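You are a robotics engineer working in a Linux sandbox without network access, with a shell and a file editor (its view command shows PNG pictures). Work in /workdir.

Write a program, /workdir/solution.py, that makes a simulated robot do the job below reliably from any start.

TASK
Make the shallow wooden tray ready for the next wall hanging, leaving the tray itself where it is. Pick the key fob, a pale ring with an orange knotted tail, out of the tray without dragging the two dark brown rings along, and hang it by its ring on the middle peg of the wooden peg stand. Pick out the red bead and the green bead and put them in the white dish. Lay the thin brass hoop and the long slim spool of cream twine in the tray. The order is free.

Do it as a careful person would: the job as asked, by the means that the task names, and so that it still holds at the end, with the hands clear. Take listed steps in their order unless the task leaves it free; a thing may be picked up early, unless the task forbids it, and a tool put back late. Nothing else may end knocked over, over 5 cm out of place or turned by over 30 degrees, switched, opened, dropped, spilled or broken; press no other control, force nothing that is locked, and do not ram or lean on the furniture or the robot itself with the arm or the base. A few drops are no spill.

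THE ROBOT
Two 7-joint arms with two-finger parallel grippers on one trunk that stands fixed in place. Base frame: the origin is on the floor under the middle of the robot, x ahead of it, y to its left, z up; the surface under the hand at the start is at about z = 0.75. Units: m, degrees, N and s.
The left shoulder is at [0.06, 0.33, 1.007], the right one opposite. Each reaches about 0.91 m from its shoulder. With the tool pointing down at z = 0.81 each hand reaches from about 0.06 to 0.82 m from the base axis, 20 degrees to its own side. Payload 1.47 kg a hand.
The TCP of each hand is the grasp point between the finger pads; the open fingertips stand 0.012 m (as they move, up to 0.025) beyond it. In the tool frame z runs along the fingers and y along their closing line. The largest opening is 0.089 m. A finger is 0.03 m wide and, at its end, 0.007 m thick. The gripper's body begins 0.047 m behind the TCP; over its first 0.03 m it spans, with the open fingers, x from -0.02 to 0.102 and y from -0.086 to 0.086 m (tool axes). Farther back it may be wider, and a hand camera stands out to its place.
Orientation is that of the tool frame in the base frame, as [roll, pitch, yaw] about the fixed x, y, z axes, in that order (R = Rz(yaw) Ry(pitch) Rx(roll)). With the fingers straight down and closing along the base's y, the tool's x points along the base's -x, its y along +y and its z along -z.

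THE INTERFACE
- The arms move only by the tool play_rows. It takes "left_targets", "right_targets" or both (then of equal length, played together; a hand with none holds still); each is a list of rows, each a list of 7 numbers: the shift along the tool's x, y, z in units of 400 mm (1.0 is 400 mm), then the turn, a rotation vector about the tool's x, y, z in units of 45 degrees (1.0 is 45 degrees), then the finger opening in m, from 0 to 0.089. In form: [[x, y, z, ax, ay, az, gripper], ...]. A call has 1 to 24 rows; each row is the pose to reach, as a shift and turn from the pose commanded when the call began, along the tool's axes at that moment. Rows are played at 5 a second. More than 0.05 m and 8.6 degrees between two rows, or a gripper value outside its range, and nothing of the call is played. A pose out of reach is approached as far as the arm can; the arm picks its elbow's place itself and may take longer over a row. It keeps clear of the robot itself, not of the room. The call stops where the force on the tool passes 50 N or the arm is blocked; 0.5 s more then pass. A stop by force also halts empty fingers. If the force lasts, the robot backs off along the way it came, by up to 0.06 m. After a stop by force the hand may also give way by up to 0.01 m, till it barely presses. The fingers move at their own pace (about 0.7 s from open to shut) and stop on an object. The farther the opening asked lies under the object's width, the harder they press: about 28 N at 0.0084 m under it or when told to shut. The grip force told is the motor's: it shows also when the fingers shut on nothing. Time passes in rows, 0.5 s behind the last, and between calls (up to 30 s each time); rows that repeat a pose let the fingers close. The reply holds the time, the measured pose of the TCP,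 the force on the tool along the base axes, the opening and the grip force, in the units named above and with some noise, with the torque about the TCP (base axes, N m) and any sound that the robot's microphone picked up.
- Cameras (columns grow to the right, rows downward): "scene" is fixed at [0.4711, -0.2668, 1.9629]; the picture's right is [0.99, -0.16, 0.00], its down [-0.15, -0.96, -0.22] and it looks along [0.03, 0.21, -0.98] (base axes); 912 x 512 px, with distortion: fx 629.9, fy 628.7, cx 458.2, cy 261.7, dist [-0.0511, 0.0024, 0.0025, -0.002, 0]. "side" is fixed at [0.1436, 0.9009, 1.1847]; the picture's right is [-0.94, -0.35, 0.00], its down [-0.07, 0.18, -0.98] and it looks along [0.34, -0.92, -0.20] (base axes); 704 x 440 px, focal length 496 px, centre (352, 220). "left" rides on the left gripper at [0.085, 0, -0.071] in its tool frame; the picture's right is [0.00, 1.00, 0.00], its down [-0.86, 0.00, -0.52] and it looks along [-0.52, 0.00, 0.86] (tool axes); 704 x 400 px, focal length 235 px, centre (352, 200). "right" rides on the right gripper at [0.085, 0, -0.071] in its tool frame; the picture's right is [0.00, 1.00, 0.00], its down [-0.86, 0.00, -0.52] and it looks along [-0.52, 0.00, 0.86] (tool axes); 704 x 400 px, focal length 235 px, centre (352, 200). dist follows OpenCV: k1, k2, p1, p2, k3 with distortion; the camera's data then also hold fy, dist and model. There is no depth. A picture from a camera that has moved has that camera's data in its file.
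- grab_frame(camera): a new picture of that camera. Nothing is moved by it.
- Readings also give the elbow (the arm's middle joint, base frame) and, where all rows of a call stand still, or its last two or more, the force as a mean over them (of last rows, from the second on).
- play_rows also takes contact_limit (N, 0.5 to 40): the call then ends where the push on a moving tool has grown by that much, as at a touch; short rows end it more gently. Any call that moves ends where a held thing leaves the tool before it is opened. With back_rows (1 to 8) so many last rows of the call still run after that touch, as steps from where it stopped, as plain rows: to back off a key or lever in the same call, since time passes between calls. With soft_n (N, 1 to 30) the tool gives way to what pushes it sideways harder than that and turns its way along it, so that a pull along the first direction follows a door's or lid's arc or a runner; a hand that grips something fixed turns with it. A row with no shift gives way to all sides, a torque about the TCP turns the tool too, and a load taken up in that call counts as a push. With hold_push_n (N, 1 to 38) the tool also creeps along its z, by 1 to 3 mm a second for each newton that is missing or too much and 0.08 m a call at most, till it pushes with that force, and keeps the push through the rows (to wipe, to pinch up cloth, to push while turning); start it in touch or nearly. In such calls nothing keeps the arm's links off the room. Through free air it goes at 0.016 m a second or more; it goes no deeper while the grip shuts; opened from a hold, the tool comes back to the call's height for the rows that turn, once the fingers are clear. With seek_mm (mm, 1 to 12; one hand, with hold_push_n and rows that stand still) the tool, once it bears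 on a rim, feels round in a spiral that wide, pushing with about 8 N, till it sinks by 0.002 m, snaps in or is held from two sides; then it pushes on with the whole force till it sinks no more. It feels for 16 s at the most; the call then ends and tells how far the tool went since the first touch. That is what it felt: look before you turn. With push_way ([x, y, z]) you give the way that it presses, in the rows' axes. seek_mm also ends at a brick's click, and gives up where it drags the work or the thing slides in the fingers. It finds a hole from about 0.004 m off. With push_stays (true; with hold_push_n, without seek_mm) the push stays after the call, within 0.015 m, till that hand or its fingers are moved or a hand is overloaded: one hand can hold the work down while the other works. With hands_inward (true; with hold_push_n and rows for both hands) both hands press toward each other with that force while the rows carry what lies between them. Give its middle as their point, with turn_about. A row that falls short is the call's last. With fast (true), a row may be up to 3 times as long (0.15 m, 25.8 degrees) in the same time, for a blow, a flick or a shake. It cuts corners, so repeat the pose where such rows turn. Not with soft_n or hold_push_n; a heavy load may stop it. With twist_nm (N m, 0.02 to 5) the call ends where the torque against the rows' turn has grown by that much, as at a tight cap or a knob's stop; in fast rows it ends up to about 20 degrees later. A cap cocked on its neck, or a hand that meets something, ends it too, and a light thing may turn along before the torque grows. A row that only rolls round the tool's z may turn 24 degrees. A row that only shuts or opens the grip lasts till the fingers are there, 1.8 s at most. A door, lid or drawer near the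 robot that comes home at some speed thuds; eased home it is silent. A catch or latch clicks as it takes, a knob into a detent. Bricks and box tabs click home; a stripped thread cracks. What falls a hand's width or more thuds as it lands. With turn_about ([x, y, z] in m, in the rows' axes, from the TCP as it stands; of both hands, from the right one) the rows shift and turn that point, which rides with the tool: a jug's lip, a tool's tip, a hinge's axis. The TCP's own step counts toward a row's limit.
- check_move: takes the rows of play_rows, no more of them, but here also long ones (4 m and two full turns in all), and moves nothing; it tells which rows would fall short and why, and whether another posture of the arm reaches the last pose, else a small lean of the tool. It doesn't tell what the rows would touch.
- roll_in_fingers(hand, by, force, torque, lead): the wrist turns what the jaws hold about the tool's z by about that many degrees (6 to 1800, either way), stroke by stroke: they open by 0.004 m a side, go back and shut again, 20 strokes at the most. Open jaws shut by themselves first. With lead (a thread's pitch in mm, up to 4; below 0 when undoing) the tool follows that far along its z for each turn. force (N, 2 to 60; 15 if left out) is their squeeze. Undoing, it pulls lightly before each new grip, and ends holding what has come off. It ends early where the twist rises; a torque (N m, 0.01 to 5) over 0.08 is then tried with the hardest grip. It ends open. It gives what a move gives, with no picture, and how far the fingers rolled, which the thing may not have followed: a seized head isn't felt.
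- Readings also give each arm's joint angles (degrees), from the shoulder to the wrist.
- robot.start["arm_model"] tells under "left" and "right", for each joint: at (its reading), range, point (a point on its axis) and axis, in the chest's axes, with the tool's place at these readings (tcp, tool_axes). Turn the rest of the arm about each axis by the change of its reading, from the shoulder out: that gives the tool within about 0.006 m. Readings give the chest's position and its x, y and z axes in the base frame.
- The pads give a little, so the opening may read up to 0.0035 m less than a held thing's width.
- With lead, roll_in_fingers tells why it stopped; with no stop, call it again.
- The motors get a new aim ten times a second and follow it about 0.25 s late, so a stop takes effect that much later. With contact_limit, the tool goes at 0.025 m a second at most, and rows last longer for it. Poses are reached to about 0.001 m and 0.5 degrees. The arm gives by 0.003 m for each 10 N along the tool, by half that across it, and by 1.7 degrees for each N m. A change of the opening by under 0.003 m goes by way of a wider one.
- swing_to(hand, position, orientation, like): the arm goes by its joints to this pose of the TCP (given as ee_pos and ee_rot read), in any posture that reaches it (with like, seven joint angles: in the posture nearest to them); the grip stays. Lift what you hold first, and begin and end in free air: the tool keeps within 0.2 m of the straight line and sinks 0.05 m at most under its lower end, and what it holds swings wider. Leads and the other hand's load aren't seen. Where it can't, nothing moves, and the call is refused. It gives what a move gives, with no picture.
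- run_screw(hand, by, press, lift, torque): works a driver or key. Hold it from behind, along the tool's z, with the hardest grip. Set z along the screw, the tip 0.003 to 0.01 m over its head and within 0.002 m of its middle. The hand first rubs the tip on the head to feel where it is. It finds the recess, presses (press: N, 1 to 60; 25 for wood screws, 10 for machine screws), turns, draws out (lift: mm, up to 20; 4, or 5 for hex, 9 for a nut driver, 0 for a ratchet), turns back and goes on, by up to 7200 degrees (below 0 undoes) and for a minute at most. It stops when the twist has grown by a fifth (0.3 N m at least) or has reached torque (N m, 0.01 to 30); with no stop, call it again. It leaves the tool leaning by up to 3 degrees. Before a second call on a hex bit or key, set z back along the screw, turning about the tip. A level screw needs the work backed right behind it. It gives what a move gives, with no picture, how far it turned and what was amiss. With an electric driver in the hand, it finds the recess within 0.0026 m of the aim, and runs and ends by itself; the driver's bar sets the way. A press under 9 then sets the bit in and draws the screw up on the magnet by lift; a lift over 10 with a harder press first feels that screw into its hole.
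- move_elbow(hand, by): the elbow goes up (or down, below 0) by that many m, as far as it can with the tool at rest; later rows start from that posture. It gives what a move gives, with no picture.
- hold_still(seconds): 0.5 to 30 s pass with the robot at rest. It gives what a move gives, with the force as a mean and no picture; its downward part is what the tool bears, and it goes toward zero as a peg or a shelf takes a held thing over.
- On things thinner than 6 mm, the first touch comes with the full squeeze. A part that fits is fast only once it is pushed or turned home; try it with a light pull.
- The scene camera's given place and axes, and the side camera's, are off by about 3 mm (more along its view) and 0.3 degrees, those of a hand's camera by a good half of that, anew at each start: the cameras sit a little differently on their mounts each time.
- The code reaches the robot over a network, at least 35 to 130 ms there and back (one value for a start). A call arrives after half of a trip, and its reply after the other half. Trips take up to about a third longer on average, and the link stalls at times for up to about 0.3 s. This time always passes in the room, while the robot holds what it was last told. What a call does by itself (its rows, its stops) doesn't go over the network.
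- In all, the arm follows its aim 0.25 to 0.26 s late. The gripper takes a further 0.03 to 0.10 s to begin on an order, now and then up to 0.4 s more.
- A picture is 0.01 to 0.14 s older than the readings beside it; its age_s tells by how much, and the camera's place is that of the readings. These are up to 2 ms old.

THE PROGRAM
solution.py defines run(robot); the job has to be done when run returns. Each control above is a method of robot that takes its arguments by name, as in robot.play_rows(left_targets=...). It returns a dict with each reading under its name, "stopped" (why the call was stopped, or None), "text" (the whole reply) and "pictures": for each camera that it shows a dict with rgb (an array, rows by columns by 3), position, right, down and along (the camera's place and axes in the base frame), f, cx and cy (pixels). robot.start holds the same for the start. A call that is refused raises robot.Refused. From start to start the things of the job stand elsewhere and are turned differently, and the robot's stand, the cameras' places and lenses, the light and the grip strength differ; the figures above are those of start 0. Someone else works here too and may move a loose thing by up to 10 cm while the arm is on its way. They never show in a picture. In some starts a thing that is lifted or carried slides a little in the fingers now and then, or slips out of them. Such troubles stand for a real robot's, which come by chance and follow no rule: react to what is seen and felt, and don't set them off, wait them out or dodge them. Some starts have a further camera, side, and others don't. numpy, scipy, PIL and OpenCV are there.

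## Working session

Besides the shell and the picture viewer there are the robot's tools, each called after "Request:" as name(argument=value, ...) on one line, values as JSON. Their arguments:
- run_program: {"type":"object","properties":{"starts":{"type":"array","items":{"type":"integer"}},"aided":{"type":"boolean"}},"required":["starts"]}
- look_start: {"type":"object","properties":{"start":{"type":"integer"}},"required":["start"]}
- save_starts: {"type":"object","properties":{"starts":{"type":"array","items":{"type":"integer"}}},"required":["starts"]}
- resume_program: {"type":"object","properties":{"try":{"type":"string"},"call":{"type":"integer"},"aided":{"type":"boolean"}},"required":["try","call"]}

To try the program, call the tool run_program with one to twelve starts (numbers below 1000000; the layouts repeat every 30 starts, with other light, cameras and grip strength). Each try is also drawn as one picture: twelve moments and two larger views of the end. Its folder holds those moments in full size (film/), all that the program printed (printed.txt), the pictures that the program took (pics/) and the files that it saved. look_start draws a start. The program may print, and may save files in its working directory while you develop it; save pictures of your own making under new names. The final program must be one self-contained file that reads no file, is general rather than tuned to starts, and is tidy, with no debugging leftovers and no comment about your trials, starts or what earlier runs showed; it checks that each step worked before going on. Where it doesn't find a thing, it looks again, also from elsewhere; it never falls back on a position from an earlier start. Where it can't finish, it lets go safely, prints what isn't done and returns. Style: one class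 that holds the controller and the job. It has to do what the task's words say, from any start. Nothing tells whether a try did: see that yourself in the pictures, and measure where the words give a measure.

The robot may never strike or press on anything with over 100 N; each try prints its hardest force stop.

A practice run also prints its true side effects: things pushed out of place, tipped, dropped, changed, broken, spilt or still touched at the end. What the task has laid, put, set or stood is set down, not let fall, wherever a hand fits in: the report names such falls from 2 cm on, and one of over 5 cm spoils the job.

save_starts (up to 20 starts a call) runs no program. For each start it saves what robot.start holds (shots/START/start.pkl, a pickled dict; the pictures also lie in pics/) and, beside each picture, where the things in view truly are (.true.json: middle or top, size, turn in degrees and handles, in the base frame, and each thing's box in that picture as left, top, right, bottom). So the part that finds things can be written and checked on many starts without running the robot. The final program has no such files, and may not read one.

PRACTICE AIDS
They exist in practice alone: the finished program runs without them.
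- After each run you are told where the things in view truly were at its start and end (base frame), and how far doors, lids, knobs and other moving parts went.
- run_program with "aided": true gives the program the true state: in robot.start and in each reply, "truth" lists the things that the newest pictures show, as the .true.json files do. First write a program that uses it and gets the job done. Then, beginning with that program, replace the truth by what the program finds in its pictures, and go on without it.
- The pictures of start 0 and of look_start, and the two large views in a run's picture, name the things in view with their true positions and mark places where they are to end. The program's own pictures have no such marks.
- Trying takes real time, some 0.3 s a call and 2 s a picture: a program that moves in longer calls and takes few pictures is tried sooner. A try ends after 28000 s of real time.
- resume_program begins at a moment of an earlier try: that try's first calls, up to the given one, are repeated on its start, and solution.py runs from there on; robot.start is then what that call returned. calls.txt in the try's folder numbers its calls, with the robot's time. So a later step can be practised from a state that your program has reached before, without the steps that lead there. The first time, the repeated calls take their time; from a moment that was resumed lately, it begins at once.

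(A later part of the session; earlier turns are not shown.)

Request:
run_program(starts=[13,14,15,16,17,18], aided=true)

```text
start 13: the program ran to its end; ended at 571 s after 290 calls; force stops 0; side effects: key fob was dropped, not set down; picture: runs/021_start13/film.png
truly, at the start (base frame, m): knotted key fob middle [0.316, 0.083, 0.761], turned -164.0 degrees; middle peg top [0.675, -0.18, 1.138], turned -90.0 degrees; wooden bead middle [0.252, 0.034, 0.767], turned 106.0 degrees; bead dish middle [0.51, -0.08, 0.767], turned 90.0 degrees; wooden bead middle [0.234, 0.096, 0.767], turned 106.0 degrees; brass hoop middle [0.428, -0.392, 0.752], turned 112.0 degrees; ring tray top [0.293, 0.035, 0.755], turned 106.0 degrees; twine spool middle [0.664, 0.27, 0.77], turned -124.0 degrees; ring tray middle [0.293, 0.035, 0.763], turned 106.0 degrees; small wooden ring middle [0.354, -0.031, 0.761], turned 106.0 degrees; large wooden ring middle [0.28, -0.047, 0.761], turned 106.0 degrees
truly, at the end (base frame, m): knotted key fob middle [0.682, -0.18, 1.079], turned 90.0 degrees; middle peg top [0.675, -0.18, 1.138], turned -90.0 degrees; wooden bead middle [0.492, -0.106, 0.767], turned 89.0 degrees; bead dish middle [0.51, -0.08, 0.767], turned 90.0 degrees; wooden bead middle [0.544, -0.068, 0.767], turned 69.0 degrees; brass hoop middle [0.292, 0.083, 0.758], turned 116.0 degrees; ring tray top [0.294, 0.036, 0.755], turned 106.0 degrees; twine spool middle [0.296, 0.067, 0.778], turned -150.0 degrees; ring tray middle [0.294, 0.036, 0.763], turned 106.0 degrees; small wooden ring middle [0.355, -0.033, 0.761], turned 106.0 degrees; large wooden ring middle [0.281, -0.046, 0.761], turned 106.0 degrees; half-knotted macrame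 middle [0.382, 0.533, 0.762], turned 90.0 degrees; working cord middle [0.353, 0.388, 0.752]; working cord middle [0.362, 0.379, 0.752]; working cord middle [0.37, 0.371, 0.752]; working cord middle [0.386, 0.364, 0.752]
truly, parts that move: phone side button slides from 0 (shut) to 1 (open) mm: -0 at the start, -0 to -0 on the way, -0 at the end
 24.95] e=[-0.1, -0.1, -0.3] w=0.0888 F=[-0.2, -0.1, 0.0] j=[50, -20, 14, 166, 19, 9, -14]   
   TRUTH pic 59 twine spool [0.295, 0.072, 0.815] -> [0.296, 0.067, 0.778] yaw -150.0 tilt 90
  pic 59 right
    find spool in 59 half 0.12: e=(-2.5,-1.5) a=119/-150 s=0.80 | e=(88.8,22.9) a=4/-150 s=0.34 0.5s
    find tray in 59 half 0.1: e=(-1.9,-1.7) a=106/106 s=0.66 | e=(27.0,-104.8) a=103/106 s=0.40 1.3s
    rings ['e=(-2.5,1.4) a=-3/106 s=1.05', 'e=(-4.1,0.3) a=-0/106 s=1.02']
== spool
  t=546.7 r n=3 [0.253, -0.004, 0.865, 59.464, 24.95] e=[0.4, 0.5, -0.4] w=0.0888 F=[-0.8, 0.4, -0.4] j=[50, -19, 14, 165, 19, 9, -13]   
  pic 60 right
    find spool in 60 half 0.12: e=(-2.2,-2.2) a=119/-150 s=0.80 | e=(88.3,22.9) a=4/-150 s=0.35 0.6s
    find tray in 60 half 0.1: e=(-1.5,-1.4) a=106/106 s=0.67 | e=(30.1,41.7) a=15/106 s=0.39 1.4s
    rings ['e=(-2.0,0.9) a=-1/106 s=1.04', 'e=(-3.1,0.1) a=-1/106 s=1.02']
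== hoop
  t=550.2 r n=3 [0.25, 0.012, 0.865, 60.877, 25.0] e=[-0.3, 0.4, 0.0] w=0.0888 F=[0.0, -0.5, -0.3] j=[49, -17, 16, 163, 17, 8, -12]   
  pic 61 right
    find hoop in 61 half 0.12: e=(-1.9,-0.3) a=1/116 s=0.57 | e=(78.2,12.3) a=2/116 s=0.16 1.1s
    find tray in 61 half 0.1: e=(-1.6,-1.3) a=106/106 s=0.65 | e=(26.6,41.2) a=13/106 s=0.38 1.5s
    rings ['e=(-2.7,1.3) a=1/106 s=0.94', 'e=(-1.6,1.7) a=0/106 s=0.90']
== fob
  t=556.5 r n=14 [0.494, -0.178, 1.077, -0.348, 90.117] e=[-0.3, -1.1, 0.2] w=0.0888 F=[0.1, 0.1, -0.1] j=[5, 3, 38, 157, 44, -77, -16]   
  pic 62 right
    find stand in 62 half 0.12: e=(-0.1,1.2) a=-1/0 s=0.59 | e=(0.6,1.2) a=-0/0 s=0.59 2.0s
    tail 1.00
== green bead
  t=562.6 swing [0.38, -0.44, 1.099, 0.026, 15.1] j=[-11, -39, -8, 133, 0, 72, -18] 
  t=565.8 r n=13 [0.472, -0.106, 0.865, 28.588, 25.0] e=[-0.6, -0.1, 0.1] w=0.0888 F=[0.1, 0.6, -0.2] j=[8, -2, 21, 149, 2, 8, -1]   
  pic 63 right
    find green bead in 63 half 0.12: e=(-1.2,0.8) a=1/69 s=1.00 | e=(-57.2,3.8) a=0/90 s=0.00 0.1s
    find dish in 63 half 0.1: e=(-1.0,0.0) a=3/90 s=0.81 0.0s
== red bead
  t=567.5 r n=4 [0.419, -0.143, 0.865, 27.647, 25.0] e=[0.3, -0.2, -0.2] w=0.0888 F=[0.0, -0.9, -0.4] j=[15, -14, 16, 161, 16, 8, -12]   
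  pic 64 right
    find red bead in 64 half 0.12: e=(-1.6,0.3) a=1/89 s=0.99 | e=(19.4,2.8) a=0/90 s=0.00 0.1s
    find dish in 64 half 0.1: e=(-2.8,-1.3) a=3/90 s=0.78 0.1s
  t=570.9 r n=12 [0.38, -0.441, 1.1, -0.15, 14.95] e=[-0.1, -1.1, -0.3] w=0.0888 F=[-0.6, 0.0, 0.4] j=[-11, -39, -8, 133, -1, 72, -17]   
All is in its place.

start 14: the program ran to its end; ended at 524 s after 262 calls; force stops 0; side effects: key fob was dropped, not set down; wooden bead was let fall 3 cm into its place; wooden bead was let fall 4 cm into its place; picture: runs/021_start14/film.png
truly, at the start (base frame, m): knotted key fob middle [0.455, 0.06, 0.761], turned -180.0 degrees; middle peg top [0.775, -0.18, 1.138], turned -90.0 degrees; wooden bead middle [0.38, 0.03, 0.767], turned 90.0 degrees; bead dish middle [0.61, -0.08, 0.767], turned 90.0 degrees; wooden bead middle [0.38, 0.095, 0.767], turned 90.0 degrees; brass hoop middle [0.372, -0.247, 0.752], turned -56.0 degrees; ring tray top [0.42, 0.02, 0.755], turned 90.0 degrees; twine spool middle [0.764, 0.27, 0.77], turned -124.0 degrees; ring tray middle [0.42, 0.02, 0.763], turned 90.0 degrees; small wooden ring middle [0.46, -0.06, 0.761], turned 90.0 degrees; large wooden ring middle [0.385, -0.055, 0.761], turned 90.0 degrees
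truly, at the end (base frame, m): knotted key fob middle [0.797, -0.18, 1.077], turned 77.0 degrees; middle peg top [0.775, -0.18, 1.138], turned -90.0 degrees; wooden bead middle [0.518, -0.077, 0.763], turned -67.0 degrees; bead dish middle [0.604, -0.07, 0.767], turned 84.0 degrees; wooden bead middle [0.575, -0.098, 0.767], turned 141.0 degrees; brass hoop middle [0.414, 0.069, 0.758], turned -43.0 degrees; ring tray top [0.421, 0.021, 0.755], turned 90.0 degrees; twine spool middle [0.428, 0.051, 0.777], turned 48.0 degrees; ring tray middle [0.421, 0.021, 0.763], turned 90.0 degrees; small wooden ring middle [0.46, -0.059, 0.761], turned 90.0 degrees; large wooden ring middle [0.385, -0.054, 0.761], turned 90.0 degrees; working cord middle [0.453, 0.388, 0.752]; working cord middle [0.462, 0.379, 0.752]; working cord middle [0.349, 0.484, 0.738]; working cord middle [0.47, 0.371, 0.752]; working cord middle [0.343, 0.514, 0.741]
truly, parts that move: phone side button slides from 0 (shut) to 1 (open) mm: -0 at the start, -0 to -0 on the way, -0 at the end
orce on the tool changed by as much as was asked; the  
  t=492.5 r n=5 [0.429, 0.049, 0.79, 130.348, 15.2] e=[0.0, 0.0, 0.0] w=0.0504 F=[-0.8, -0.5, 0.4] j=[35, 26, 6, 115, 19, 41, -104]   
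  t=494.1 r n=5 [0.429, 0.049, 0.828, 130.31, 14.9] e=[-0.4, -0.3, 0.5] w=0.0504 F=[0.7, -0.1, -0.3] j=[35, 22, 6, 114, 18, 46, -102]   
  t=497.5 r n=14 [0.371, -0.005, 0.865, 46.266, 24.9] e=[-0.4, 0.9, 0.1] w=0.0887 F=[0.1, -0.2, -0.3] j=[35, -5, 12, 152, 3, 8, -2]   
   TRUTH pic 54 twine spool [0.426, 0.055, 0.815] -> [0.428, 0.051, 0.777] yaw 48.0 tilt 92
  pic 54 right
    find spool in 54 half 0.12: e=(-0.1,5.5) a=135/48 s=0.78 | e=(94.9,6.2) a=89/48 s=0.38 0.6s
    find tray in 54 half 0.1: e=(0.2,1.2) a=90/90 s=0.74 | e=(44.7,50.6) a=6/90 s=0.42 1.4s
    rings ['e=(0.7,1.7) a=1/90 s=1.05', 'e=(1.1,1.5) a=-0/90 s=1.01']
== spool
  t=501.0 r n=3 [0.373, -0.002, 0.865, 46.358, 25.1] e=[0.6, 0.1, -0.6] w=0.0887 F=[0.9, 0.7, 0.7] j=[36, -4, 11, 152, 4, 7, -3]   
  pic 55 right
    find spool in 55 half 0.12: e=(0.7,4.1) a=135/48 s=0.81 | e=(95.3,5.8) a=86/48 s=0.38 0.7s
    find tray in 55 half 0.1: e=(-0.1,0.4) a=90/90 s=0.75 | e=(45.7,50.1) a=6/90 s=0.42 1.5s
    rings ['e=(0.3,2.9) a=-1/90 s=1.05', 'e=(1.9,2.2) a=0/90 s=0.94']
== hoop
  t=504.7 r n=3 [0.362, 0.01, 0.865, 48.295, 24.951] e=[0.4, -0.3, -0.4] w=0.0887 F=[0.1, -0.3, 0.0] j=[37, -4, 12, 151, 6, 8, -4]   
  pic 56 right
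    find hoop in 56 half 0.12: e=(0.7,1.4) a=-1/-43 s=0.52 | e=(-64.5,28.0) a=0/-43 s=0.13 1.4s
    find tray in 56 half 0.1: e=(-0.1,0.7) a=89/90 s=0.75 | e=(45.1,50.9) a=6/90 s=0.43 1.4s
    rings ['e=(-0.4,2.4) a=2/90 s=0.98', 'e=(1.7,2.0) a=1/90 s=0.94']
== fob
  t=511.0 r n=13 [0.596, -0.171, 1.078, -1.403, 90.096] e=[0.5, -0.7, 1.3] w=0.0887 F=[-0.3, 0.2, 0.1] j=[-13, 22, 50, 137, 36, -77, -30]   
  pic 57 right
    find stand in 57 half 0.12: e=(2.7,4.5) a=-2/0 s=0.60 | e=(2.6,4.4) a=-2/0 s=0.60 2.0s
    tail 1.00
== green bead
  t=517.0 swing [0.379, -0.44, 1.1, 0.026, 15.0] j=[3, -41, -17, 133, -9, 72, -10] 
  t=520.1 r n=13 [0.512, -0.139, 0.865, 22.839, 24.85] e=[0.3, 0.2, -0.5] w=0.0887 F=[0.0, 0.9, 0.8] j=[22, 2, 1, 144, -1, 9, 1]   
  pic 58 right
    find green bead in 58 half 0.12: e=(1.8,2.1) a=1/141 s=1.00 | e=(-65.5,-18.8) a=0/-67 s=0.00 0.1s
    find dish in 58 half 0.1: e=(0.6,-1.6) a=0/84 s=0.82 0.0s
  t=523.6 r n=13 [0.38, -0.44, 1.099, 0.076, 15.05] e=[-0.1, 0.0, -2.9] w=0.0887 F=[0.1, 0.6, -0.9] j=[3, -41, -17, 133, -8, 72, -10]   
Not in its place: red bead.

start 15: the program ran to its end; ended at 505 s after 285 calls; force stops 0; side effects: twine spool was dropped, not set down; twine spool was let fall 6 cm into its place; picture: runs/021_start15/film.png
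truly, at the start (base frame, m): knotted key fob middle [0.455, 0.06, 0.761], turned 180.0 degrees; middle peg top [0.775, -0.18, 1.138], turned -90.0 degrees; wooden bead middle [0.38, 0.03, 0.767], turned 90.0 degrees; bead dish middle [0.61, -0.08, 0.767], turned 90.0 degrees; wooden bead middle [0.38, 0.095, 0.767], turned 90.0 degrees; brass hoop middle [0.391, -0.305, 0.752], turned -134.0 degrees; ring tray top [0.42, 0.02, 0.755], turned 90.0 degrees; twine spool middle [0.764, 0.27, 0.77], turned -124.0 degrees; ring tray middle [0.42, 0.02, 0.763], turned 90.0 degrees; small wooden ring middle [0.46, -0.06, 0.761], turned 90.0 degrees; large wooden ring middle [0.385, -0.055, 0.761], turned 90.0 degrees
truly, at the end (base frame, m): knotted key fob middle [0.656, -0.174, 0.767], turned -89.0 degrees; middle peg top [0.775, -0.18, 1.138], turned -90.0 degrees; wooden bead middle [0.591, -0.106, 0.766], turned -95.0 degrees; bead dish middle [0.61, -0.08, 0.767], turned 90.0 degrees; wooden bead middle [0.645, -0.074, 0.766], turned 67.0 degrees; brass hoop middle [0.43, 0.071, 0.758], turned -128.0 degrees; ring tray top [0.42, 0.02, 0.755], turned 90.0 degrees; twine spool middle [0.439, 0.04, 0.779], turned 15.0 degrees; ring tray middle [0.42, 0.02, 0.763], turned 90.0 degrees; small wooden ring middle [0.462, -0.068, 0.761], turned 91.0 degrees; large wooden ring middle [0.385, -0.055, 0.761], turned 90.0 degrees; working cord middle [0.453, 0.388, 0.752]; working cord middle [0.462, 0.379, 0.752]; working cord middle [0.35, 0.484, 0.738]; working cord middle [0.47, 0.371, 0.752]; working cord middle [0.343, 0.514, 0.741]
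truly, parts that move: phone side button slides from 0 (shut) to 1 (open) mm: -0 at the start, -0 to -0 on the way, -0 at the end
ool changed by as much as was asked; the  
  t=484.5 r n=5 [0.434, 0.051, 0.794, 105.787, 15.1] e=[-0.3, 0.0, -0.2] w=0.0498 F=[0.6, -0.9, 0.2] j=[23, 24, 20, 120, 11, 31, -74]   
  t=485.8 r n=4 [0.433, 0.051, 0.828, 105.695, 15.05] e=[0.3, -0.6, 0.2] w=0.0498 F=[0.6, 0.6, -0.3] j=[22, 20, 21, 120, 12, 35, -74]   
  t=488.6 r n=11 [0.379, -0.013, 0.865, 44.723, 24.95] e=[-0.5, 0.5, 0.6] w=0.0885 F=[-0.2, -0.6, -0.4] j=[23, -5, 24, 152, 9, 8, -6]   
   TRUTH pic 55 twine spool [0.442, 0.033, 0.817] -> [0.439, 0.04, 0.779] yaw 15.0 tilt 89
  pic 55 right
    find spool in 55 half 0.12: e=(3.1,3.6) a=112/15 s=0.84 | e=(95.3,0.3) a=119/15 s=0.27 0.6s
    find tray in 55 half 0.1: e=(1.8,1.2) a=90/90 s=0.75 | e=(41.5,40.5) a=1/90 s=0.42 1.2s
    rings ['e=(1.2,-0.4) a=-1/90 s=1.02', 'e=(3.0,-0.4) a=-1/91 s=0.90']
== spool
  t=491.7 r n=3 [0.384, -0.013, 0.865, 44.256, 24.95] e=[-0.8, 0.2, 0.6] w=0.0885 F=[0.1, -0.3, -0.3] j=[22, -5, 24, 152, 8, 8, -6]   
  pic 56 right
    find spool in 56 half 0.12: e=(2.8,3.4) a=112/15 s=0.85 | e=(102.6,-25.4) a=108/15 s=0.26 0.5s
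    find tray in 56 half 0.1: e=(1.9,1.2) a=90/90 s=0.76 | e=(45.4,42.7) a=4/90 s=0.43 1.3s
    rings ['e=(1.4,-0.7) a=1/90 s=1.00', 'e=(2.4,-1.0) a=2/91 s=0.86']
== hoop
  t=494.9 r n=3 [0.377, 0.014, 0.865, 47.106, 24.95] e=[-0.7, -0.1, -0.6] w=0.0885 F=[0.1, -0.3, -0.5] j=[22, -2, 26, 149, 3, 8, -2]   
  pic 57 right
    find hoop in 57 half 0.12: e=(2.4,1.3) a=3/-128 s=0.77 | e=(110.3,-39.9) a=-1/-128 s=0.13 1.3s
    find tray in 57 half 0.1: e=(1.9,0.9) a=91/90 s=0.76 | e=(40.8,39.5) a=-0/90 s=0.41 1.4s
    rings ['e=(0.4,1.2) a=3/90 s=0.95', 'e=(2.4,-1.0) a=2/91 s=0.86']
== green bead
  t=499.9 r n=8 [0.575, -0.106, 0.865, 23.749, 24.85] e=[0.7, 0.1, 0.1] w=0.0885 F=[-1.3, -0.1, 0.3] j=[12, 14, 11, 129, -7, 13, 5]   
  pic 58 right
    find green bead in 58 half 0.12: e=(2.9,0.8) a=3/67 s=0.92 | e=(-53.1,-5.7) a=0/90 s=0.00 0.1s
    find dish in 58 half 0.1: e=(2.1,-0.9) a=2/90 s=0.82 0.1s
== red bead
  t=501.4 r n=4 [0.52, -0.138, 0.864, 22.66, 24.95] e=[0.4, 0.3, -1.1] w=0.0885 F=[1.2, -0.2, -0.6] j=[10, 4, 12, 142, -3, 9, 2]   
  pic 59 right
    find red bead in 59 half 0.12: e=(2.2,-0.5) a=3/-95 s=0.96 | e=(27.7,-68.9) a=1/90 s=0.05 0.1s
    find dish in 59 half 0.1: e=(-0.2,-1.5) a=3/90 s=0.86 | e=(-23.8,48.5) a=-1/90 s=0.29 0.1s
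  t=504.8 r n=13 [0.38, -0.44, 1.1, 0.05, 14.95] e=[-0.3, 0.9, -0.4] w=0.0885 F=[-1.3, 0.0, -0.5] j=[-8, -40, -10, 133, -2, 72, -16]   
Not in its place: fob.

start 16: the program ran to its end; ended at 496 s after 248 calls; force stops 1, the hardest at 50 N; side effects: none; picture: runs/021_start16/film.png
truly, at the start (base frame, m): knotted key fob middle [0.324, 0.055, 0.761], turned 178.0 degrees; middle peg top [0.675, -0.18, 1.138], turned -90.0 degrees; wooden bead middle [0.247, 0.028, 0.767], turned 88.0 degrees; bead dish middle [0.51, -0.08, 0.767], turned 90.0 degrees; wooden bead middle [0.25, 0.092, 0.767], turned 88.0 degrees; brass hoop middle [0.251, -0.314, 0.752], turned -2.0 degrees; ring tray top [0.287, 0.016, 0.755], turned 88.0 degrees; twine spool middle [0.664, 0.27, 0.77], turned -124.0 degrees; ring tray middle [0.287, 0.016, 0.763], turned 88.0 degrees; small wooden ring middle [0.324, -0.065, 0.761], turned 88.0 degrees; large wooden ring middle [0.249, -0.058, 0.761], turned 88.0 degrees
truly, at the end (base frame, m): knotted key fob middle [0.683, -0.18, 1.079], turned 90.0 degrees; middle peg top [0.675, -0.18, 1.138], turned -90.0 degrees; wooden bead middle [0.503, -0.099, 0.767], turned -152.0 degrees; bead dish middle [0.513, -0.077, 0.767], turned 92.0 degrees; wooden bead middle [0.544, -0.064, 0.767], turned 101.0 degrees; brass hoop middle [0.293, 0.068, 0.758], turned -3.0 degrees; ring tray top [0.287, 0.017, 0.755], turned 88.0 degrees; twine spool middle [0.298, 0.048, 0.778], turned 36.0 degrees; ring tray middle [0.287, 0.017, 0.763], turned 88.0 degrees; small wooden ring middle [0.324, -0.065, 0.761], turned 88.0 degrees; large wooden ring middle [0.249, -0.057, 0.761], turned 88.0 degrees; half-knotted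 macrame middle [0.382, 0.533, 0.762], turned 90.0 degrees; working cord middle [0.353, 0.388, 0.752]; working cord middle [0.362, 0.379, 0.752]; working cord middle [0.37, 0.371, 0.752]; working cord middle [0.386, 0.364, 0.752]
truly, parts that move: phone side button slides from 0 (shut) to 1 (open) mm: -0 at the start, -0 to -0 on the way, -0 at the end
 0.4, 0.1] w=0.0888 F=[-0.2, -0.8, -1.0] j=[79, -23, -30, 166, -38, 12, 26]   
   TRUTH pic 49 twine spool [0.295, 0.051, 0.816] -> [0.298, 0.048, 0.778] yaw 36.0 tilt 92
  pic 49 right
    find spool in 49 half 0.12: e=(-0.7,1.0) a=129/36 s=0.79 | e=(75.8,-57.8) a=151/36 s=0.32 0.6s
    find tray in 49 half 0.1: e=(-1.7,-3.0) a=88/88 s=0.71 | e=(27.9,-54.7) a=164/88 s=0.31 1.4s
    rings ['e=(0.1,0.4) a=-1/88 s=1.00', 'e=(-3.2,1.2) a=3/88 s=0.95']
== spool
  t=472.9 r n=3 [0.255, -0.019, 0.865, 57.926, 24.9] e=[0.0, -0.0, 0.2] w=0.0888 F=[-0.3, -0.2, 0.5] j=[79, -23, -29, 166, -38, 12, 27]   
  pic 50 right
    find spool in 50 half 0.12: e=(-1.0,-1.3) a=128/36 s=0.80 | e=(74.1,-56.6) a=151/36 s=0.32 0.5s
    find tray in 50 half 0.1: e=(-1.7,-2.9) a=88/88 s=0.73 | e=(27.9,-54.1) a=163/88 s=0.33 1.0s
    rings ['e=(-0.2,0.4) a=1/88 s=0.99', 'e=(-1.8,1.1) a=0/88 s=0.94']
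== hoop
  t=475.8 r n=3 [0.252, -0.004, 0.865, 59.462, 25.05] e=[-1.2, 1.0, 0.4] w=0.0888 F=[0.6, 0.0, -0.4] j=[81, -20, -29, 164, -36, 11, 26]   
  pic 51 right
    find hoop in 51 half 0.12: e=(-0.1,-2.1) a=-0/-3 s=0.53 | e=(101.8,-11.3) a=-0/-3 s=0.19 1.3s
    find tray in 51 half 0.1: e=(-1.8,-3.0) a=88/88 s=0.71 | e=(41.9,33.4) a=177/88 s=0.35 1.3s
    rings ['e=(-0.1,0.9) a=-0/88 s=0.99', 'e=(-1.8,1.1) a=0/88 s=0.94']
== fob
  t=482.4 r n=14 [0.495, -0.18, 1.078, -0.211, 90.127] e=[-0.8, 0.5, 1.5] w=0.0888 F=[0.3, 0.2, 0.0] j=[60, -35, -28, 160, -137, 58, 134]   
  pic 52 right
    find stand in 52 half 0.12: e=(1.4,-1.1) a=-0/0 s=0.61 | e=(1.4,-1.1) a=-0/0 s=0.61 1.8s
    tail 1.00
== green bead
  t=488.0 swing [0.38, -0.44, 1.1, -0.074, 15.2] j=[6, -42, -19, 133, -10, 73, -8] 
  t=491.2 r n=13 [0.471, -0.104, 0.865, 28.694, 24.9] e=[-0.2, 1.3, 0.3] w=0.0888 F=[0.6, 0.0, 0.3] j=[28, -2, 1, 148, 0, 8, 0]   
  pic 53 right
    find green bead in 53 half 0.12: e=(-1.8,-1.9) a=1/101 s=0.99 | e=(-60.3,1.6) a=0/92 s=0.00 0.0s
    find dish in 53 half 0.1: e=(-0.8,-2.0) a=-1/92 s=0.80 | e=(14.8,44.3) a=2/92 s=0.29 0.0s
== red bead
  t=492.9 r n=4 [0.43, -0.138, 0.864, 27.39, 25.0] e=[-0.6, 0.5, -1.3] w=0.0888 F=[-0.5, -0.6, -0.7] j=[27, -11, 0, 159, 0, 7, 0]   
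  pic 54 right
    find red bead in 54 half 0.12: e=(-1.4,-1.3) a=3/-152 s=0.98 | e=(48.6,8.7) a=0/92 s=0.00 0.1s
    find dish in 54 half 0.1: e=(-2.8,-3.4) a=1/92 s=0.78 0.0s
  t=496.1 r n=12 [0.38, -0.44, 1.099, 0.087, 14.9] e=[-0.2, -0.3, -1.5] w=0.0888 F=[0.1, 0.8, 0.4] j=[4, -42, -18, 133, -10, 72, -9]   
All is in its place.

start 17: the program ran to its end; ended at 519 s after 298 calls; force stops 0; side effects: none; picture: runs/021_start17/film.png
truly, at the start (base frame, m): knotted key fob middle [0.455, 0.06, 0.761], turned -180.0 degrees; middle peg top [0.775, -0.18, 1.138], turned -90.0 degrees; wooden bead middle [0.38, 0.03, 0.767], turned 90.0 degrees; bead dish middle [0.61, -0.08, 0.767], turned 90.0 degrees; wooden bead middle [0.38, 0.095, 0.767], turned 90.0 degrees; brass hoop middle [0.431, -0.297, 0.752], turned 76.0 degrees; ring tray top [0.42, 0.02, 0.755], turned 90.0 degrees; twine spool middle [0.764, 0.27, 0.77], turned -124.0 degrees; ring tray middle [0.42, 0.02, 0.763], turned 90.0 degrees; small wooden ring middle [0.46, -0.06, 0.761], turned 90.0 degrees; large wooden ring middle [0.385, -0.055, 0.761], turned 90.0 degrees
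truly, at the end (base frame, m): knotted key fob middle [0.637, -0.173, 0.755], turned -89.0 degrees; middle peg top [0.775, -0.18, 1.138], turned -90.0 degrees; wooden bead middle [0.398, -0.013, 0.768], turned -97.0 degrees; bead dish middle [0.609, -0.081, 0.767], turned 93.0 degrees; wooden bead middle [0.597, -0.103, 0.767], turned -130.0 degrees; brass hoop middle [0.426, 0.071, 0.758], turned 109.0 degrees; ring tray top [0.421, 0.02, 0.755], turned 90.0 degrees; twine spool middle [0.436, 0.047, 0.778], turned -164.0 degrees; ring tray middle [0.421, 0.02, 0.763], turned 90.0 degrees; small wooden ring middle [0.461, -0.06, 0.761], turned 90.0 degrees; large wooden ring middle [0.386, -0.055, 0.761], turned 90.0 degrees; working cord middle [0.453, 0.388, 0.752]; working cord middle [0.462, 0.379, 0.752]; working cord middle [0.349, 0.484, 0.738]; working cord middle [0.47, 0.371, 0.752]; half-knotted macrame middle [0.482, 0.533, 0.762], turned 90.0 degrees
truly, parts that move: phone side button slides from 0 (shut) to 1 (open) mm: -0 at the start, -0 to -0 on the way, -0 at the end
: the force on the tool changed by as much as was asked; the  
  t=499.9 r n=5 [0.439, 0.037, 0.79, 108.037, 14.9] e=[-1.2, -0.6, 0.0] w=0.0502 F=[0.5, 0.0, 0.8] j=[-19, 46, 62, 119, -42, 39, -42]   
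  t=501.4 r n=5 [0.439, 0.035, 0.828, 107.976, 15.2] e=[0.5, -1.8, -0.4] w=0.0502 F=[-0.6, -0.3, 1.2] j=[-24, 43, 68, 119, -38, 43, -44]   
  t=504.2 r n=11 [0.379, -0.006, 0.865, 45.554, 25.0] e=[0.5, 0.4, 0.4] w=0.0885 F=[0.8, -0.4, 0.4] j=[-73, 8, 113, 150, -32, 10, 24]   
   TRUTH pic 62 twine spool [0.432, 0.062, 0.816] -> [0.436, 0.047, 0.778] yaw -164.0 tilt 92
  pic 62 right
    find spool in 62 half 0.12: e=(0.9,-1.7) a=114/-164 s=0.85 | e=(97.0,-5.3) a=117/-164 s=0.41 0.6s
    find tray in 62 half 0.1: e=(0.0,-1.7) a=90/90 s=0.76 | e=(45.8,42.8) a=5/90 s=0.42 1.3s
    rings ['e=(-0.3,-1.0) a=0/90 s=0.92', 'e=(2.1,-1.7) a=0/90 s=0.92']
    find red bead in 62 half 0.12: e=(0.5,-1.7) a=2/-97 s=1.00 | e=(0.5,-1.7) a=0/-97 s=1.00 0.1s
== spool
  t=507.5 r n=3 [0.38, -0.011, 0.865, 44.889, 25.05] e=[-0.5, 0.5, 0.5] w=0.0885 F=[0.5, 0.2, -0.6] j=[-75, 9, 115, 150, -34, 10, 26]   
  pic 63 right
    find spool in 63 half 0.12: e=(1.9,-2.5) a=114/-164 s=0.84 | e=(96.4,-5.8) a=118/-164 s=0.39 0.6s
    find tray in 63 half 0.1: e=(0.8,-0.6) a=90/90 s=0.74 | e=(45.9,44.4) a=6/90 s=0.40 1.2s
    rings ['e=(-0.1,-0.4) a=-1/90 s=0.91', 'e=(3.0,-1.0) a=1/90 s=0.99']
    find red bead in 63 half 0.12: e=(0.3,-1.6) a=2/-97 s=1.00 | e=(0.3,-1.6) a=1/-97 s=1.00 0.1s
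== hoop
  t=510.7 r n=3 [0.373, 0.011, 0.865, 47.448, 25.05] e=[0.6, -0.3, -0.6] w=0.0885 F=[0.7, 0.6, 0.1] j=[-66, 6, 109, 149, -26, 9, 19]   
  pic 64 right
    find hoop in 64 half 0.12: e=(0.9,0.0) a=2/109 s=0.60 | e=(113.9,-23.6) a=0/109 s=0.14 1.2s
    find tray in 64 half 0.1: e=(0.7,-0.9) a=91/90 s=0.74 | e=(46.7,42.2) a=4/90 s=0.40 1.3s
    rings ['e=(-0.8,-1.1) a=1/90 s=0.86', 'e=(1.2,-2.9) a=-1/90 s=0.91']
    find red bead in 64 half 0.12: e=(0.2,-1.9) a=2/-97 s=1.00 | e=(61.7,-2.9) a=0/-97 s=0.00 0.1s
== green bead
  t=515.6 r n=8 [0.523, -0.144, 0.865, 21.949, 25.0] e=[1.3, -0.6, -0.9] w=0.0885 F=[-0.7, 0.0, 0.8] j=[-42, 8, 60, 141, -27, 11, 20]   
  pic 65 right
    find green bead in 65 half 0.12: e=(1.5,-0.6) a=3/-130 s=1.00 | e=(-98.3,-36.8) a=0/93 s=0.00 0.1s
    find dish in 65 half 0.1: e=(-1.3,-2.4) a=2/93 s=0.79 0.1s
  t=519.4 r n=13 [0.38, -0.44, 1.101, -0.074, 14.85] e=[0.0, -0.5, 1.4] w=0.0885 F=[0.1, 0.0, 0.3] j=[-48, -41, 17, 132, 20, 76, -37]   
Not in its place: red bead, fob.

start 18: the program ran to its end; ended at 533 s after 288 calls; force stops 0; side effects: none; picture: runs/021_start18/film.png
truly, at the start (base frame, m): knotted key fob middle [0.239, -0.04, 0.761], turned -5.0 degrees; middle peg top [0.675, -0.18, 1.138], turned -90.0 degrees; wooden bead middle [0.316, -0.016, 0.767], turned -95.0 degrees; bead dish middle [0.51, -0.08, 0.767], turned 90.0 degrees; wooden bead middle [0.311, -0.081, 0.767], turned -95.0 degrees; brass hoop middle [0.355, -0.35, 0.752], turned 97.0 degrees; ring tray top [0.277, -0.003, 0.755], turned -95.0 degrees; twine spool middle [0.664, 0.27, 0.77], turned -124.0 degrees; ring tray middle [0.277, -0.003, 0.763], turned -95.0 degrees; small wooden ring middle [0.244, 0.08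, 0.761], turned -95.0 degrees; large wooden ring middle [0.318, 0.069, 0.761], turned -95.0 degrees
truly, at the end (base frame, m): knotted key fob middle [0.561, -0.177, 0.767], turned -89.0 degrees; middle peg top [0.675, -0.18, 1.138], turned -90.0 degrees; wooden bead middle [0.488, -0.112, 0.766], turned -54.0 degrees; bead dish middle [0.51, -0.08, 0.767], turned 90.0 degrees; wooden bead middle [0.544, -0.07, 0.767], turned 74.0 degrees; brass hoop middle [0.266, -0.049, 0.758], turned 92.0 degrees; ring tray top [0.277, -0.003, 0.755], turned -95.0 degrees; twine spool middle [0.257, -0.044, 0.778], turned -153.0 degrees; ring tray middle [0.277, -0.003, 0.763], turned -95.0 degrees; small wooden ring middle [0.244, 0.08, 0.761], turned -95.0 degrees; large wooden ring middle [0.322, 0.07, 0.761], turned -95.0 degrees; half-knotted macrame middle [0.382, 0.533, 0.762], turned 90.0 degrees; working cord middle [0.353, 0.388, 0.752]; working cord middle [0.362, 0.379, 0.752]; working cord middle [0.37, 0.371, 0.752]; working cord middle [0.386, 0.364, 0.752]
truly, parts that move: phone side button slides from 0 (shut) to 1 (open) mm: -0 at the start, -0 to -0 on the way, -0 at the end
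 by as much as was asked; the  
  t=511.1 r n=5 [0.27, -0.063, 0.791, 115.526, 14.9] e=[0.2, 0.1, 0.1] w=0.05 F=[0.5, 0.3, -0.4] j=[36, -5, 13, 158, 37, 25, -100]   
  t=512.7 r n=5 [0.271, -0.064, 0.828, 115.858, 14.95] e=[-0.0, -0.0, -0.3] w=0.05 F=[0.3, 0.1, -0.4] j=[34, -13, 13, 158, 31, 34, -95]   
  t=515.3 r n=10 [0.221, -0.091, 0.865, 56.263, 16.816] e=[1.2, -0.9, 0.3] w=0.089 F=[0.3, -0.2, 0.1] j=[32, -47, 34, 174, 40, 36, -27]   
   TRUTH pic 55 twine spool [0.249, -0.017, 0.821] -> [0.257, -0.044, 0.778] yaw -153.0 tilt 90
  pic 55 right
    find spool in 55 half 0.12: e=(1.4,-1.2) a=118/-153 s=0.92 | e=(112.9,-37.4) a=7/-153 s=0.23 0.7s
    find tray in 55 half 0.1: e=(0.2,0.5) a=85/-95 s=0.59 | e=(37.8,-42.1) a=175/-95 s=0.51 1.5s
    rings ['e=(-3.5,-2.4) a=2/-95 s=0.98', 'e=(1.9,-2.8) a=2/-95 s=0.70']
== spool
  t=519.0 r n=3 [0.222, -0.098, 0.865, 55.097, 15.571] e=[0.3, -0.2, 0.6] w=0.089 F=[-0.1, 0.8, -0.5] j=[31, -48, 33, 174, 39, 39, -26]   
  pic 56 right
    find spool in 56 half 0.12: e=(0.8,-1.2) a=118/-153 s=0.91 | e=(42.8,38.3) a=90/-153 s=0.31 0.6s
    find tray in 56 half 0.1: e=(0.3,0.6) a=85/-95 s=0.57 | e=(37.7,-42.4) a=175/-95 s=0.51 1.7s
    rings ['e=(-3.5,-2.4) a=2/-95 s=0.98', 'e=(1.9,-2.8) a=2/-95 s=0.70']
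== hoop
  t=522.8 r n=3 [0.228, -0.102, 0.865, 53.508, 15.642] e=[-0.2, 0.5, 0.4] w=0.089 F=[0.3, 0.4, -0.5] j=[29, -47, 33, 173, 38, 38, -26]   
  pic 57 right
    find hoop in 57 half 0.12: e=(0.8,-0.5) a=-0/92 s=0.60 | e=(-109.9,30.5) a=-1/92 s=0.13 1.1s
    find tray in 57 half 0.1: e=(0.9,0.4) a=85/-95 s=0.57 | e=(37.8,-42.8) a=175/-95 s=0.51 1.4s
    rings ['e=(-3.5,-2.4) a=2/-95 s=0.98', 'e=(1.9,-2.8) a=2/-95 s=0.70']
== green bead
  t=527.9 r n=9 [0.474, -0.109, 0.866, 28.198, 25.2] e=[-1.3, -0.0, 1.1] w=0.089 F=[0.0, 0.5, 0.3] j=[-9, -2, 38, 149, 8, 8, -6]   
  pic 58 right
    find green bead in 58 half 0.12: e=(0.9,-0.7) a=2/74 s=0.99 | e=(-52.6,-2.7) a=0/90 s=0.00 0.1s
    find dish in 58 half 0.1: e=(1.8,-1.1) a=1/90 s=0.81 0.1s
== red bead
  t=529.5 r n=4 [0.416, -0.149, 0.865, 26.937, 24.9] e=[-1.3, -1.0, -0.5] w=0.089 F=[1.0, -0.3, -0.1] j=[3, -16, 30, 161, 31, 10, -23]   
  pic 59 right
    find red bead in 59 half 0.12: e=(0.2,0.3) a=2/-54 s=0.81 | e=(33.5,-60.1) a=0/90 s=0.00 0.1s
    find dish in 59 half 0.1: e=(-0.0,-3.0) a=-1/90 s=0.81 0.1s
  t=532.7 r n=12 [0.379, -0.439, 1.101, -0.0, 15.0] e=[-1.3, 1.7, 1.7] w=0.089 F=[-0.5, -0.9, 0.1] j=[-26, -39, 3, 133, 8, 73, -26]   
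Not in its place: fob.
```

```bash
cd /workdir/runs; for s in 13 14 15 16 17 18; do echo "### $s"; grep -E "INJECT|^[a-zA-Z]|==|passed its" 021_start$s/printed.txt | cut -c1-130 | uniq -c | awk '{$1=($1>1?$1"x":""); print}' | head -44; done
```

```text
### 13
 == red bead
 INJECT drop red bead at [0.438, -0.121, 0.828, 28.9, 30.0]
 red bead: the fingers do not hold it.
 == green bead
 INJECT drop green bead at [0.333, -0.008, 0.828, 94.1, 14.0]
 green bead: the fingers do not hold it.
4x green bead: the fingers met something on the way down.
 == fob
 INJECT drop fob at [0.553, -0.179, 1.095, -0.4, 90.289]
 fob: the fingers do not hold it.
 INJECT drop fob at [0.59, -0.18, 1.091, -0.4, 89.901]
 fob: the fingers do not hold it.
 == hoop
 INJECT drop hoop at [0.362, -0.261, 0.817, -8.9, 0.0]
 hoop: the fingers do not hold it.
 == spool
 INJECT drop spool at [0.449, 0.153, 0.828, -38.905, 15.2]
 spool: the fingers do not hold it.
 INJECT drop spool at [0.292, 0.067, 0.828, -53.0, 15.3]
 spool: the fingers do not hold it.
 == spool
 == hoop
 == fob
 == green bead
 == red bead
 All is in its place.
### 14
 == red bead
 INJECT drop red bead at [0.538, -0.114, 0.827, 24.15, 30.0]
 red bead: the fingers do not hold it.
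3x red bead: the fingers met something on the way down.
4x red bead: no longer where it was seen.
 == green bead
 INJECT drop green bead at [0.568, -0.107, 0.828, 33.2, 12.2]
 green bead: the fingers do not hold it.
 == fob
 INJECT drop fob at [0.666, -0.173, 1.087, -2.6, 89.961]
 fob: the fingers do not hold it.
 INJECT drop fob at [0.577, -0.165, 1.088, -2.2, 90.074]
 fob: the fingers do not hold it.
 == hoop
 INJECT drop hoop at [0.428, 0.012, 0.816, 0.5, -0.1]
 hoop: the fingers do not hold it.
 == spool
 INJECT drop spool at [0.424, 0.051, 0.827, -48.1, 14.7]
 spool: the fingers do not hold it.
 INJECT drop spool at [0.43, 0.052, 0.828, 126.3, 15.0]
 spool: the fingers do not hold it.
 == spool
 == hoop
 == fob
 == green bead
 Not in its place: red bead.
### 15
 == red bead
 INJECT drop red bead at [0.516, -0.094, 0.828, 22.043, 25.7]
 red bead: the fingers do not hold it.
 == green bead
 INJECT drop green bead at [0.516, -0.09, 0.828, 21.223, 26.301]
 green bead: the fingers do not hold it.
 == fob
 INJECT drop fob at [0.568, -0.177, 1.045, 0.072, 74.901]
8x fob: the fingers do not hold it.
 == hoop
 INJECT drop hoop at [0.427, -0.125, 0.818, 9.7, 0.0]
2x hoop: the fingers do not hold it.
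 == spool
 INJECT drop spool at [0.599, 0.158, 0.827, -53.374, 14.9]
 spool: the fingers do not hold it.
 INJECT drop spool at [0.434, 0.063, 0.828, -75.126, 14.9]
 spool: the fingers do not hold it.
 == spool
 == hoop
 == green bead
 == red bead
 Not in its place: fob.
### 16
 == red bead
 INJECT drop red bead at [0.439, -0.121, 0.828, 29.05, 30.0]
 red bead: the fingers do not hold it.
 t=96.0 r n=4 [0.442, -0.119, 0.81, 28.924, 26.306] e=[-48.2, -10.4, -18.0] w=0.0213 F=[0.1, 0.0, 0.8] j=[-30, 10, 48, 147, -80,
 red bead: stopped in row 3 (right hand): the force on the tool passed its limit at 50 N (the readings are from after the stop); th
 == green bead
 INJECT drop green bead at [0.368, -0.038, 0.827, 70.169, 18.0]
 green bead: the fingers do not hold it.
 == fob
 INJECT drop fob at [0.432, -0.138, 0.827, -15.2, 0.2]
 fob: the fingers do not hold it.
 INJECT drop fob at [0.598, -0.175, 1.084, -1.3, 89.837]
 fob: the fingers do not hold it.
 == hoop
 INJECT drop hoop at [0.295, 0.001, 0.817, -2.2, 0.0]
 hoop: the fingers do not hold it.
 == spool
 INJECT drop spool at [0.548, 0.203, 0.828, -38.448, 15.1]
 spool: the fingers do not hold it.
 INJECT drop spool at [0.302, 0.053, 0.828, -63.321, 15.2]
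 spool: the fingers do not hold it.
 == spool
 == hoop
 == fob
 == green bead
 == red bead
 All is in its place.
### 17
 == red bead
 INJECT drop red bead at [0.49, -0.074, 0.83, 20.71, 21.5]
 red bead: the fingers do not hold it.
7x red bead: the fingers met something on the way down.
 == green bead
 INJECT drop green bead at [0.497, -0.06, 0.828, 18.778, 22.8]
 green bead: the fingers do not hold it.
 == fob
 INJECT drop fob at [0.576, -0.176, 1.047, 0.514, 74.9]
8x fob: the fingers do not hold it.
 == hoop
 INJECT drop hoop at [0.442, 0.011, 0.818, 10.3, 0.0]
 hoop: the fingers do not hold it.
 == spool
 INJECT drop spool at [0.438, 0.057, 0.828, -63.352, 15.2]
 spool: the fingers do not hold it.
 INJECT drop spool at [0.435, 0.05, 0.828, 111.951, 14.9]
 spool: the fingers do not hold it.
 == spool
 == hoop
 == green bead
 Not in its place: red bead, fob.
### 18
 == red bead
 INJECT drop red bead at [0.42, -0.102, 0.826, 24.142, 24.8]
 red bead: the fingers do not hold it.
 == green bead
 INJECT drop green bead at [0.385, -0.106, 0.829, 13.4, 17.4]
 green bead: the fingers do not hold it.
 == fob
 INJECT drop fob at [0.475, -0.176, 1.067, -0.688, 82.302]
8x fob: the fingers do not hold it.
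 == hoop
 INJECT drop hoop at [0.259, 0.007, 0.818, 10.3, 0.0]
 hoop: the fingers do not hold it.
 == spool
 INJECT drop spool at [0.475, 0.128, 0.828, -44.848, 15.0]
 spool: the fingers do not hold it.
 INJECT drop spool at [0.374, 0.045, 0.828, -50.5, 14.8]
 spool: the fingers do not hold it.
 == spool
 == hoop
 == green bead
 == red bead
 Not in its place: fob.
```

```bash
cd /workdir/runs; for s in 15 17; do echo "### $s"; awk '/INJECT drop fob/{c++} c>=1' 021_start$s/printed.txt | grep -v "find tray\|rings\|find dish\|find green\|find red" | cut -c1-150 | sed 's/ j=.*//' | head -19; done;  echo "### 16"; awk '/INJECT drop red/{c++} c>=1' 021_start16/printed.txt | cut -c1-170 | sed 's/ j=.*//'| head -22
```

```text
### 15
INJECT drop fob at [0.568, -0.177, 1.045, 0.072, 74.901]
fob: the fingers do not hold it.
  t=174.5 r n=5 [0.569, -0.177, 1.045, 0.055, 74.852] e=[0.8, -0.8, 0.0] w=0.0199 F=[0.4, -0.3, -0.2]
  t=175.6 r n=2 [0.568, -0.177, 1.045, 0.029, 74.876] e=[-0.2, 0.0, 0.3] w=0.0199 F=[0.5, 0.5, 0.9]
  t=178.2 r n=9 [0.539, -0.198, 0.865, 15.425, 25.05] e=[-0.1, -0.6, -0.4] w=0.0888 F=[-0.4, 0.1, 0.5]
   TRUTH pic 19 knotted key fob [0.455, 0.059, 0.761] -> [0.656, -0.174, 0.767] yaw -89.0 tilt 11
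  pic 19 right
    find fob in 19 half 0.12: e=(9.5,0.4) a=2/1 s=0.74 | e=(-126.0,108.8) a=127/1 s=0.38 1.0s
  t=180.9 r n=5 [0.629, -0.193, 0.865, 13.637, 25.05] e=[0.4, -1.4, 0.5] w=0.0888 F=[-0.6, -1.1, -0.7]
  pic 20 right
    find fob in 20 half 0.12: e=(2.2,0.1) a=2/1 s=0.82 | e=(-108.1,32.2) a=140/1 s=0.40 0.9s
  t=183.6 r n=6 [0.651, -0.175, 0.828, 2.07, 0.0] e=[0.2, -0.0, 0.5] w=0.0337 F=[0.9, -0.8, -0.4]
  pic 21 right
    find fob in 21 half 0.02: e=(-4.7,0.9) a=4/1 s=0.78 0.3s
  t=185.0 r n=2 [0.645, -0.175, 0.828, 4.281, -0.0] e=[0.3, 0.7, -0.2] w=0.0337 F=[0.2, 0.5, 0.5]
  t=186.8 r n=10 [0.646, -0.176, 0.808, 4.3, 0.0] e=[0.9, -0.4, 25.3] w=0.0337 F=[-0.1, -1.8, 0.7]
  t=187.8 r n=2 [0.645, -0.176, 0.81, 4.35, -0.05] e=[-0.1, 0.2, -0.3] w=0.0337 F=[0.4, 0.0, 0.9]
  t=189.3 r n=5 [0.645, -0.176, 0.81, 4.375, -0.075] e=[-0.0, 0.1, -0.0] w=0.0 F=[-0.8, 0.4, 0.0]
fob: the fingers do not hold it.
### 17
INJECT drop fob at [0.576, -0.176, 1.047, 0.514, 74.9]
fob: the fingers do not hold it.
  t=231.6 r n=5 [0.576, -0.176, 1.047, 0.514, 74.9] e=[0.0, 0.0, 0.2] w=0.0201 F=[0.8, -0.3, 1.3]
  t=232.3 r n=1 [0.575, -0.176, 1.047, 0.514, 74.9] e=[-0.8, -0.5, 0.5] w=0.0201 F=[0.1, -0.2, 0.4]
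  t=235.0 r n=9 [0.546, -0.197, 0.865, 15.451, 25.2] e=[0.3, -1.6, -0.5] w=0.0887 F=[-0.4, -0.7, -0.4]
   TRUTH pic 30 knotted key fob [0.455, 0.06, 0.761] -> [0.637, -0.173, 0.755] yaw -89.0 tilt 1
  pic 30 right
    find fob in 30 half 0.12: e=(0.3,-0.5) a=2/1 s=0.81 | e=(-105.8,41.4) a=129/1 s=0.42 1.0s
  t=237.4 r n=4 [0.6, -0.193, 0.865, 14.232, 25.0] e=[-0.8, -0.8, -0.9] w=0.0887 F=[-0.6, 0.0, -0.3]
  pic 31 right
    find fob in 31 half 0.12: e=(-0.8,-0.5) a=2/1 s=0.81 | e=(-106.0,35.2) a=133/1 s=0.40 1.1s
  t=240.4 r n=6 [0.629, -0.174, 0.828, 2.31, 0.05] e=[-0.7, 0.7, 0.2] w=0.0338 F=[0.3, -0.4, 0.4]
  pic 32 right
    find fob in 32 half 0.02: e=(-1.5,-0.8) a=2/1 s=0.82 0.4s
  t=241.8 r n=2 [0.629, -0.175, 0.828, 2.317, 0.05] e=[0.1, 0.8, 0.2] w=0.0338 F=[0.0, -0.1, -0.3]
  t=243.6 r n=10 [0.629, -0.174, 0.808, 2.4, 0.1] e=[0.3, 0.0, 25.2] w=0.0338 F=[0.2, -0.8, -0.1]
  t=244.5 r n=2 [0.629, -0.174, 0.81, 2.151, -0.051] e=[0.0, 0.3, -0.4] w=0.0338 F=[-0.6, -0.3, 0.5]
  t=246.1 r n=5 [0.629, -0.174, 0.81, 2.026, -0.126] e=[0.0, 0.3, -0.2] w=0.0002 F=[0.6, -0.6, -0.6]
fob: the fingers do not hold it.
### 16
INJECT drop red bead at [0.439, -0.121, 0.828, 29.05, 30.0]
red bead: the fingers do not hold it.
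  t=72.2 r n=5 [0.439, -0.121, 0.828, 29.05, 30.05] e=[0.1, -0.3, 1.2] w=0.036 F=[-0.2, -0.4, -0.2]
  t=73.2 r n=2 [0.439, -0.121, 0.828, 29.05, 30.075] e=[0.0, -0.1, 0.1] w=0.036 F=[0.2, 1.1, 0.2]
  t=75.3 r n=5 [0.369, -0.16, 0.865, 28.957, 25.0] e=[0.6, -0.4, 0.7] w=0.0888 F=[0.3, 0.5, 0.1]
  pic 5 right
    find red bead in 5 half 0.12: e=(-0.5,-2.3) a=1/122 s=1.00 | e=(-0.5,-2.3) a=1/122 s=1.00 0.0s
  t=76.8 r n=4 [0.316, -0.163, 0.865, 33.129, 21.317] e=[1.3, -1.0, -0.9] w=0.0888 F=[0.7, 0.3, 0.5]
  pic 6 right
    find red bead in 6 half 0.12: e=(-1.2,-1.5) a=-0/122 s=1.00 | e=(-1.2,-1.5) a=-0/122 s=1.00 0.0s
    find dish in 6 half 0.1: e=(-5.9,-2.5) a=2/90 s=0.40 0.0s
  t=80.6 r n=14 [0.376, -0.121, 0.829, -50.053, -0.1] e=[-1.3, 1.3, 1.2] w=0.0437 F=[-1.0, -0.9, -0.3]
  pic 7 right
    find red bead in 7 half 0.02: e=(-3.4,0.2) a=0/122 s=1.00 | e=(-3.4,0.2) a=0/122 s=1.00 0.0s
  t=81.8 r n=2 [0.374, -0.119, 0.828, -50.053, -0.05] e=[-1.2, 0.9, -0.5] w=0.0437 F=[-0.1, 0.0, 0.4]
  t=83.8 r n=7 [0.374, -0.119, 0.795, -50.277, -0.175] e=[-0.1, 0.4, -0.1] w=0.0437 F=[-0.1, -1.2, -0.3]
  t=85.8 r n=7 [0.374, -0.119, 0.779, -50.339, -0.237] e=[-0.1, 0.2, -0.5] w=0.0437 F=[0.1, -0.9, 0.9]
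  t=87.4 r n=5 [0.374, -0.119, 0.779, -50.419, -0.169] e=[-0.1, 0.2, 0.7] w=0.0213 F=[0.4, -0.4, 0.0]
  t=89.0 r n=5 [0.374, -0.12, 0.828, -50.003, -0.05] e=[-0.2, -0.2, 0.6] w=0.0213 F=[0.1, -0.3, 0.4]
  t=92.6 r n=14 [0.437, -0.122, 0.827, 28.972, 29.9] e=[-1.0, -0.8, -2.7] w=0.0213 F=[-1.1, -1.1, -2.4]
  pic 8 right
    find dish in 8 half 0.12: e=(-3.5,-4.5) a=3/90 s=0.63 | e=(-44.1,-10.9) a=3/90 s=0.35 0.0s
```

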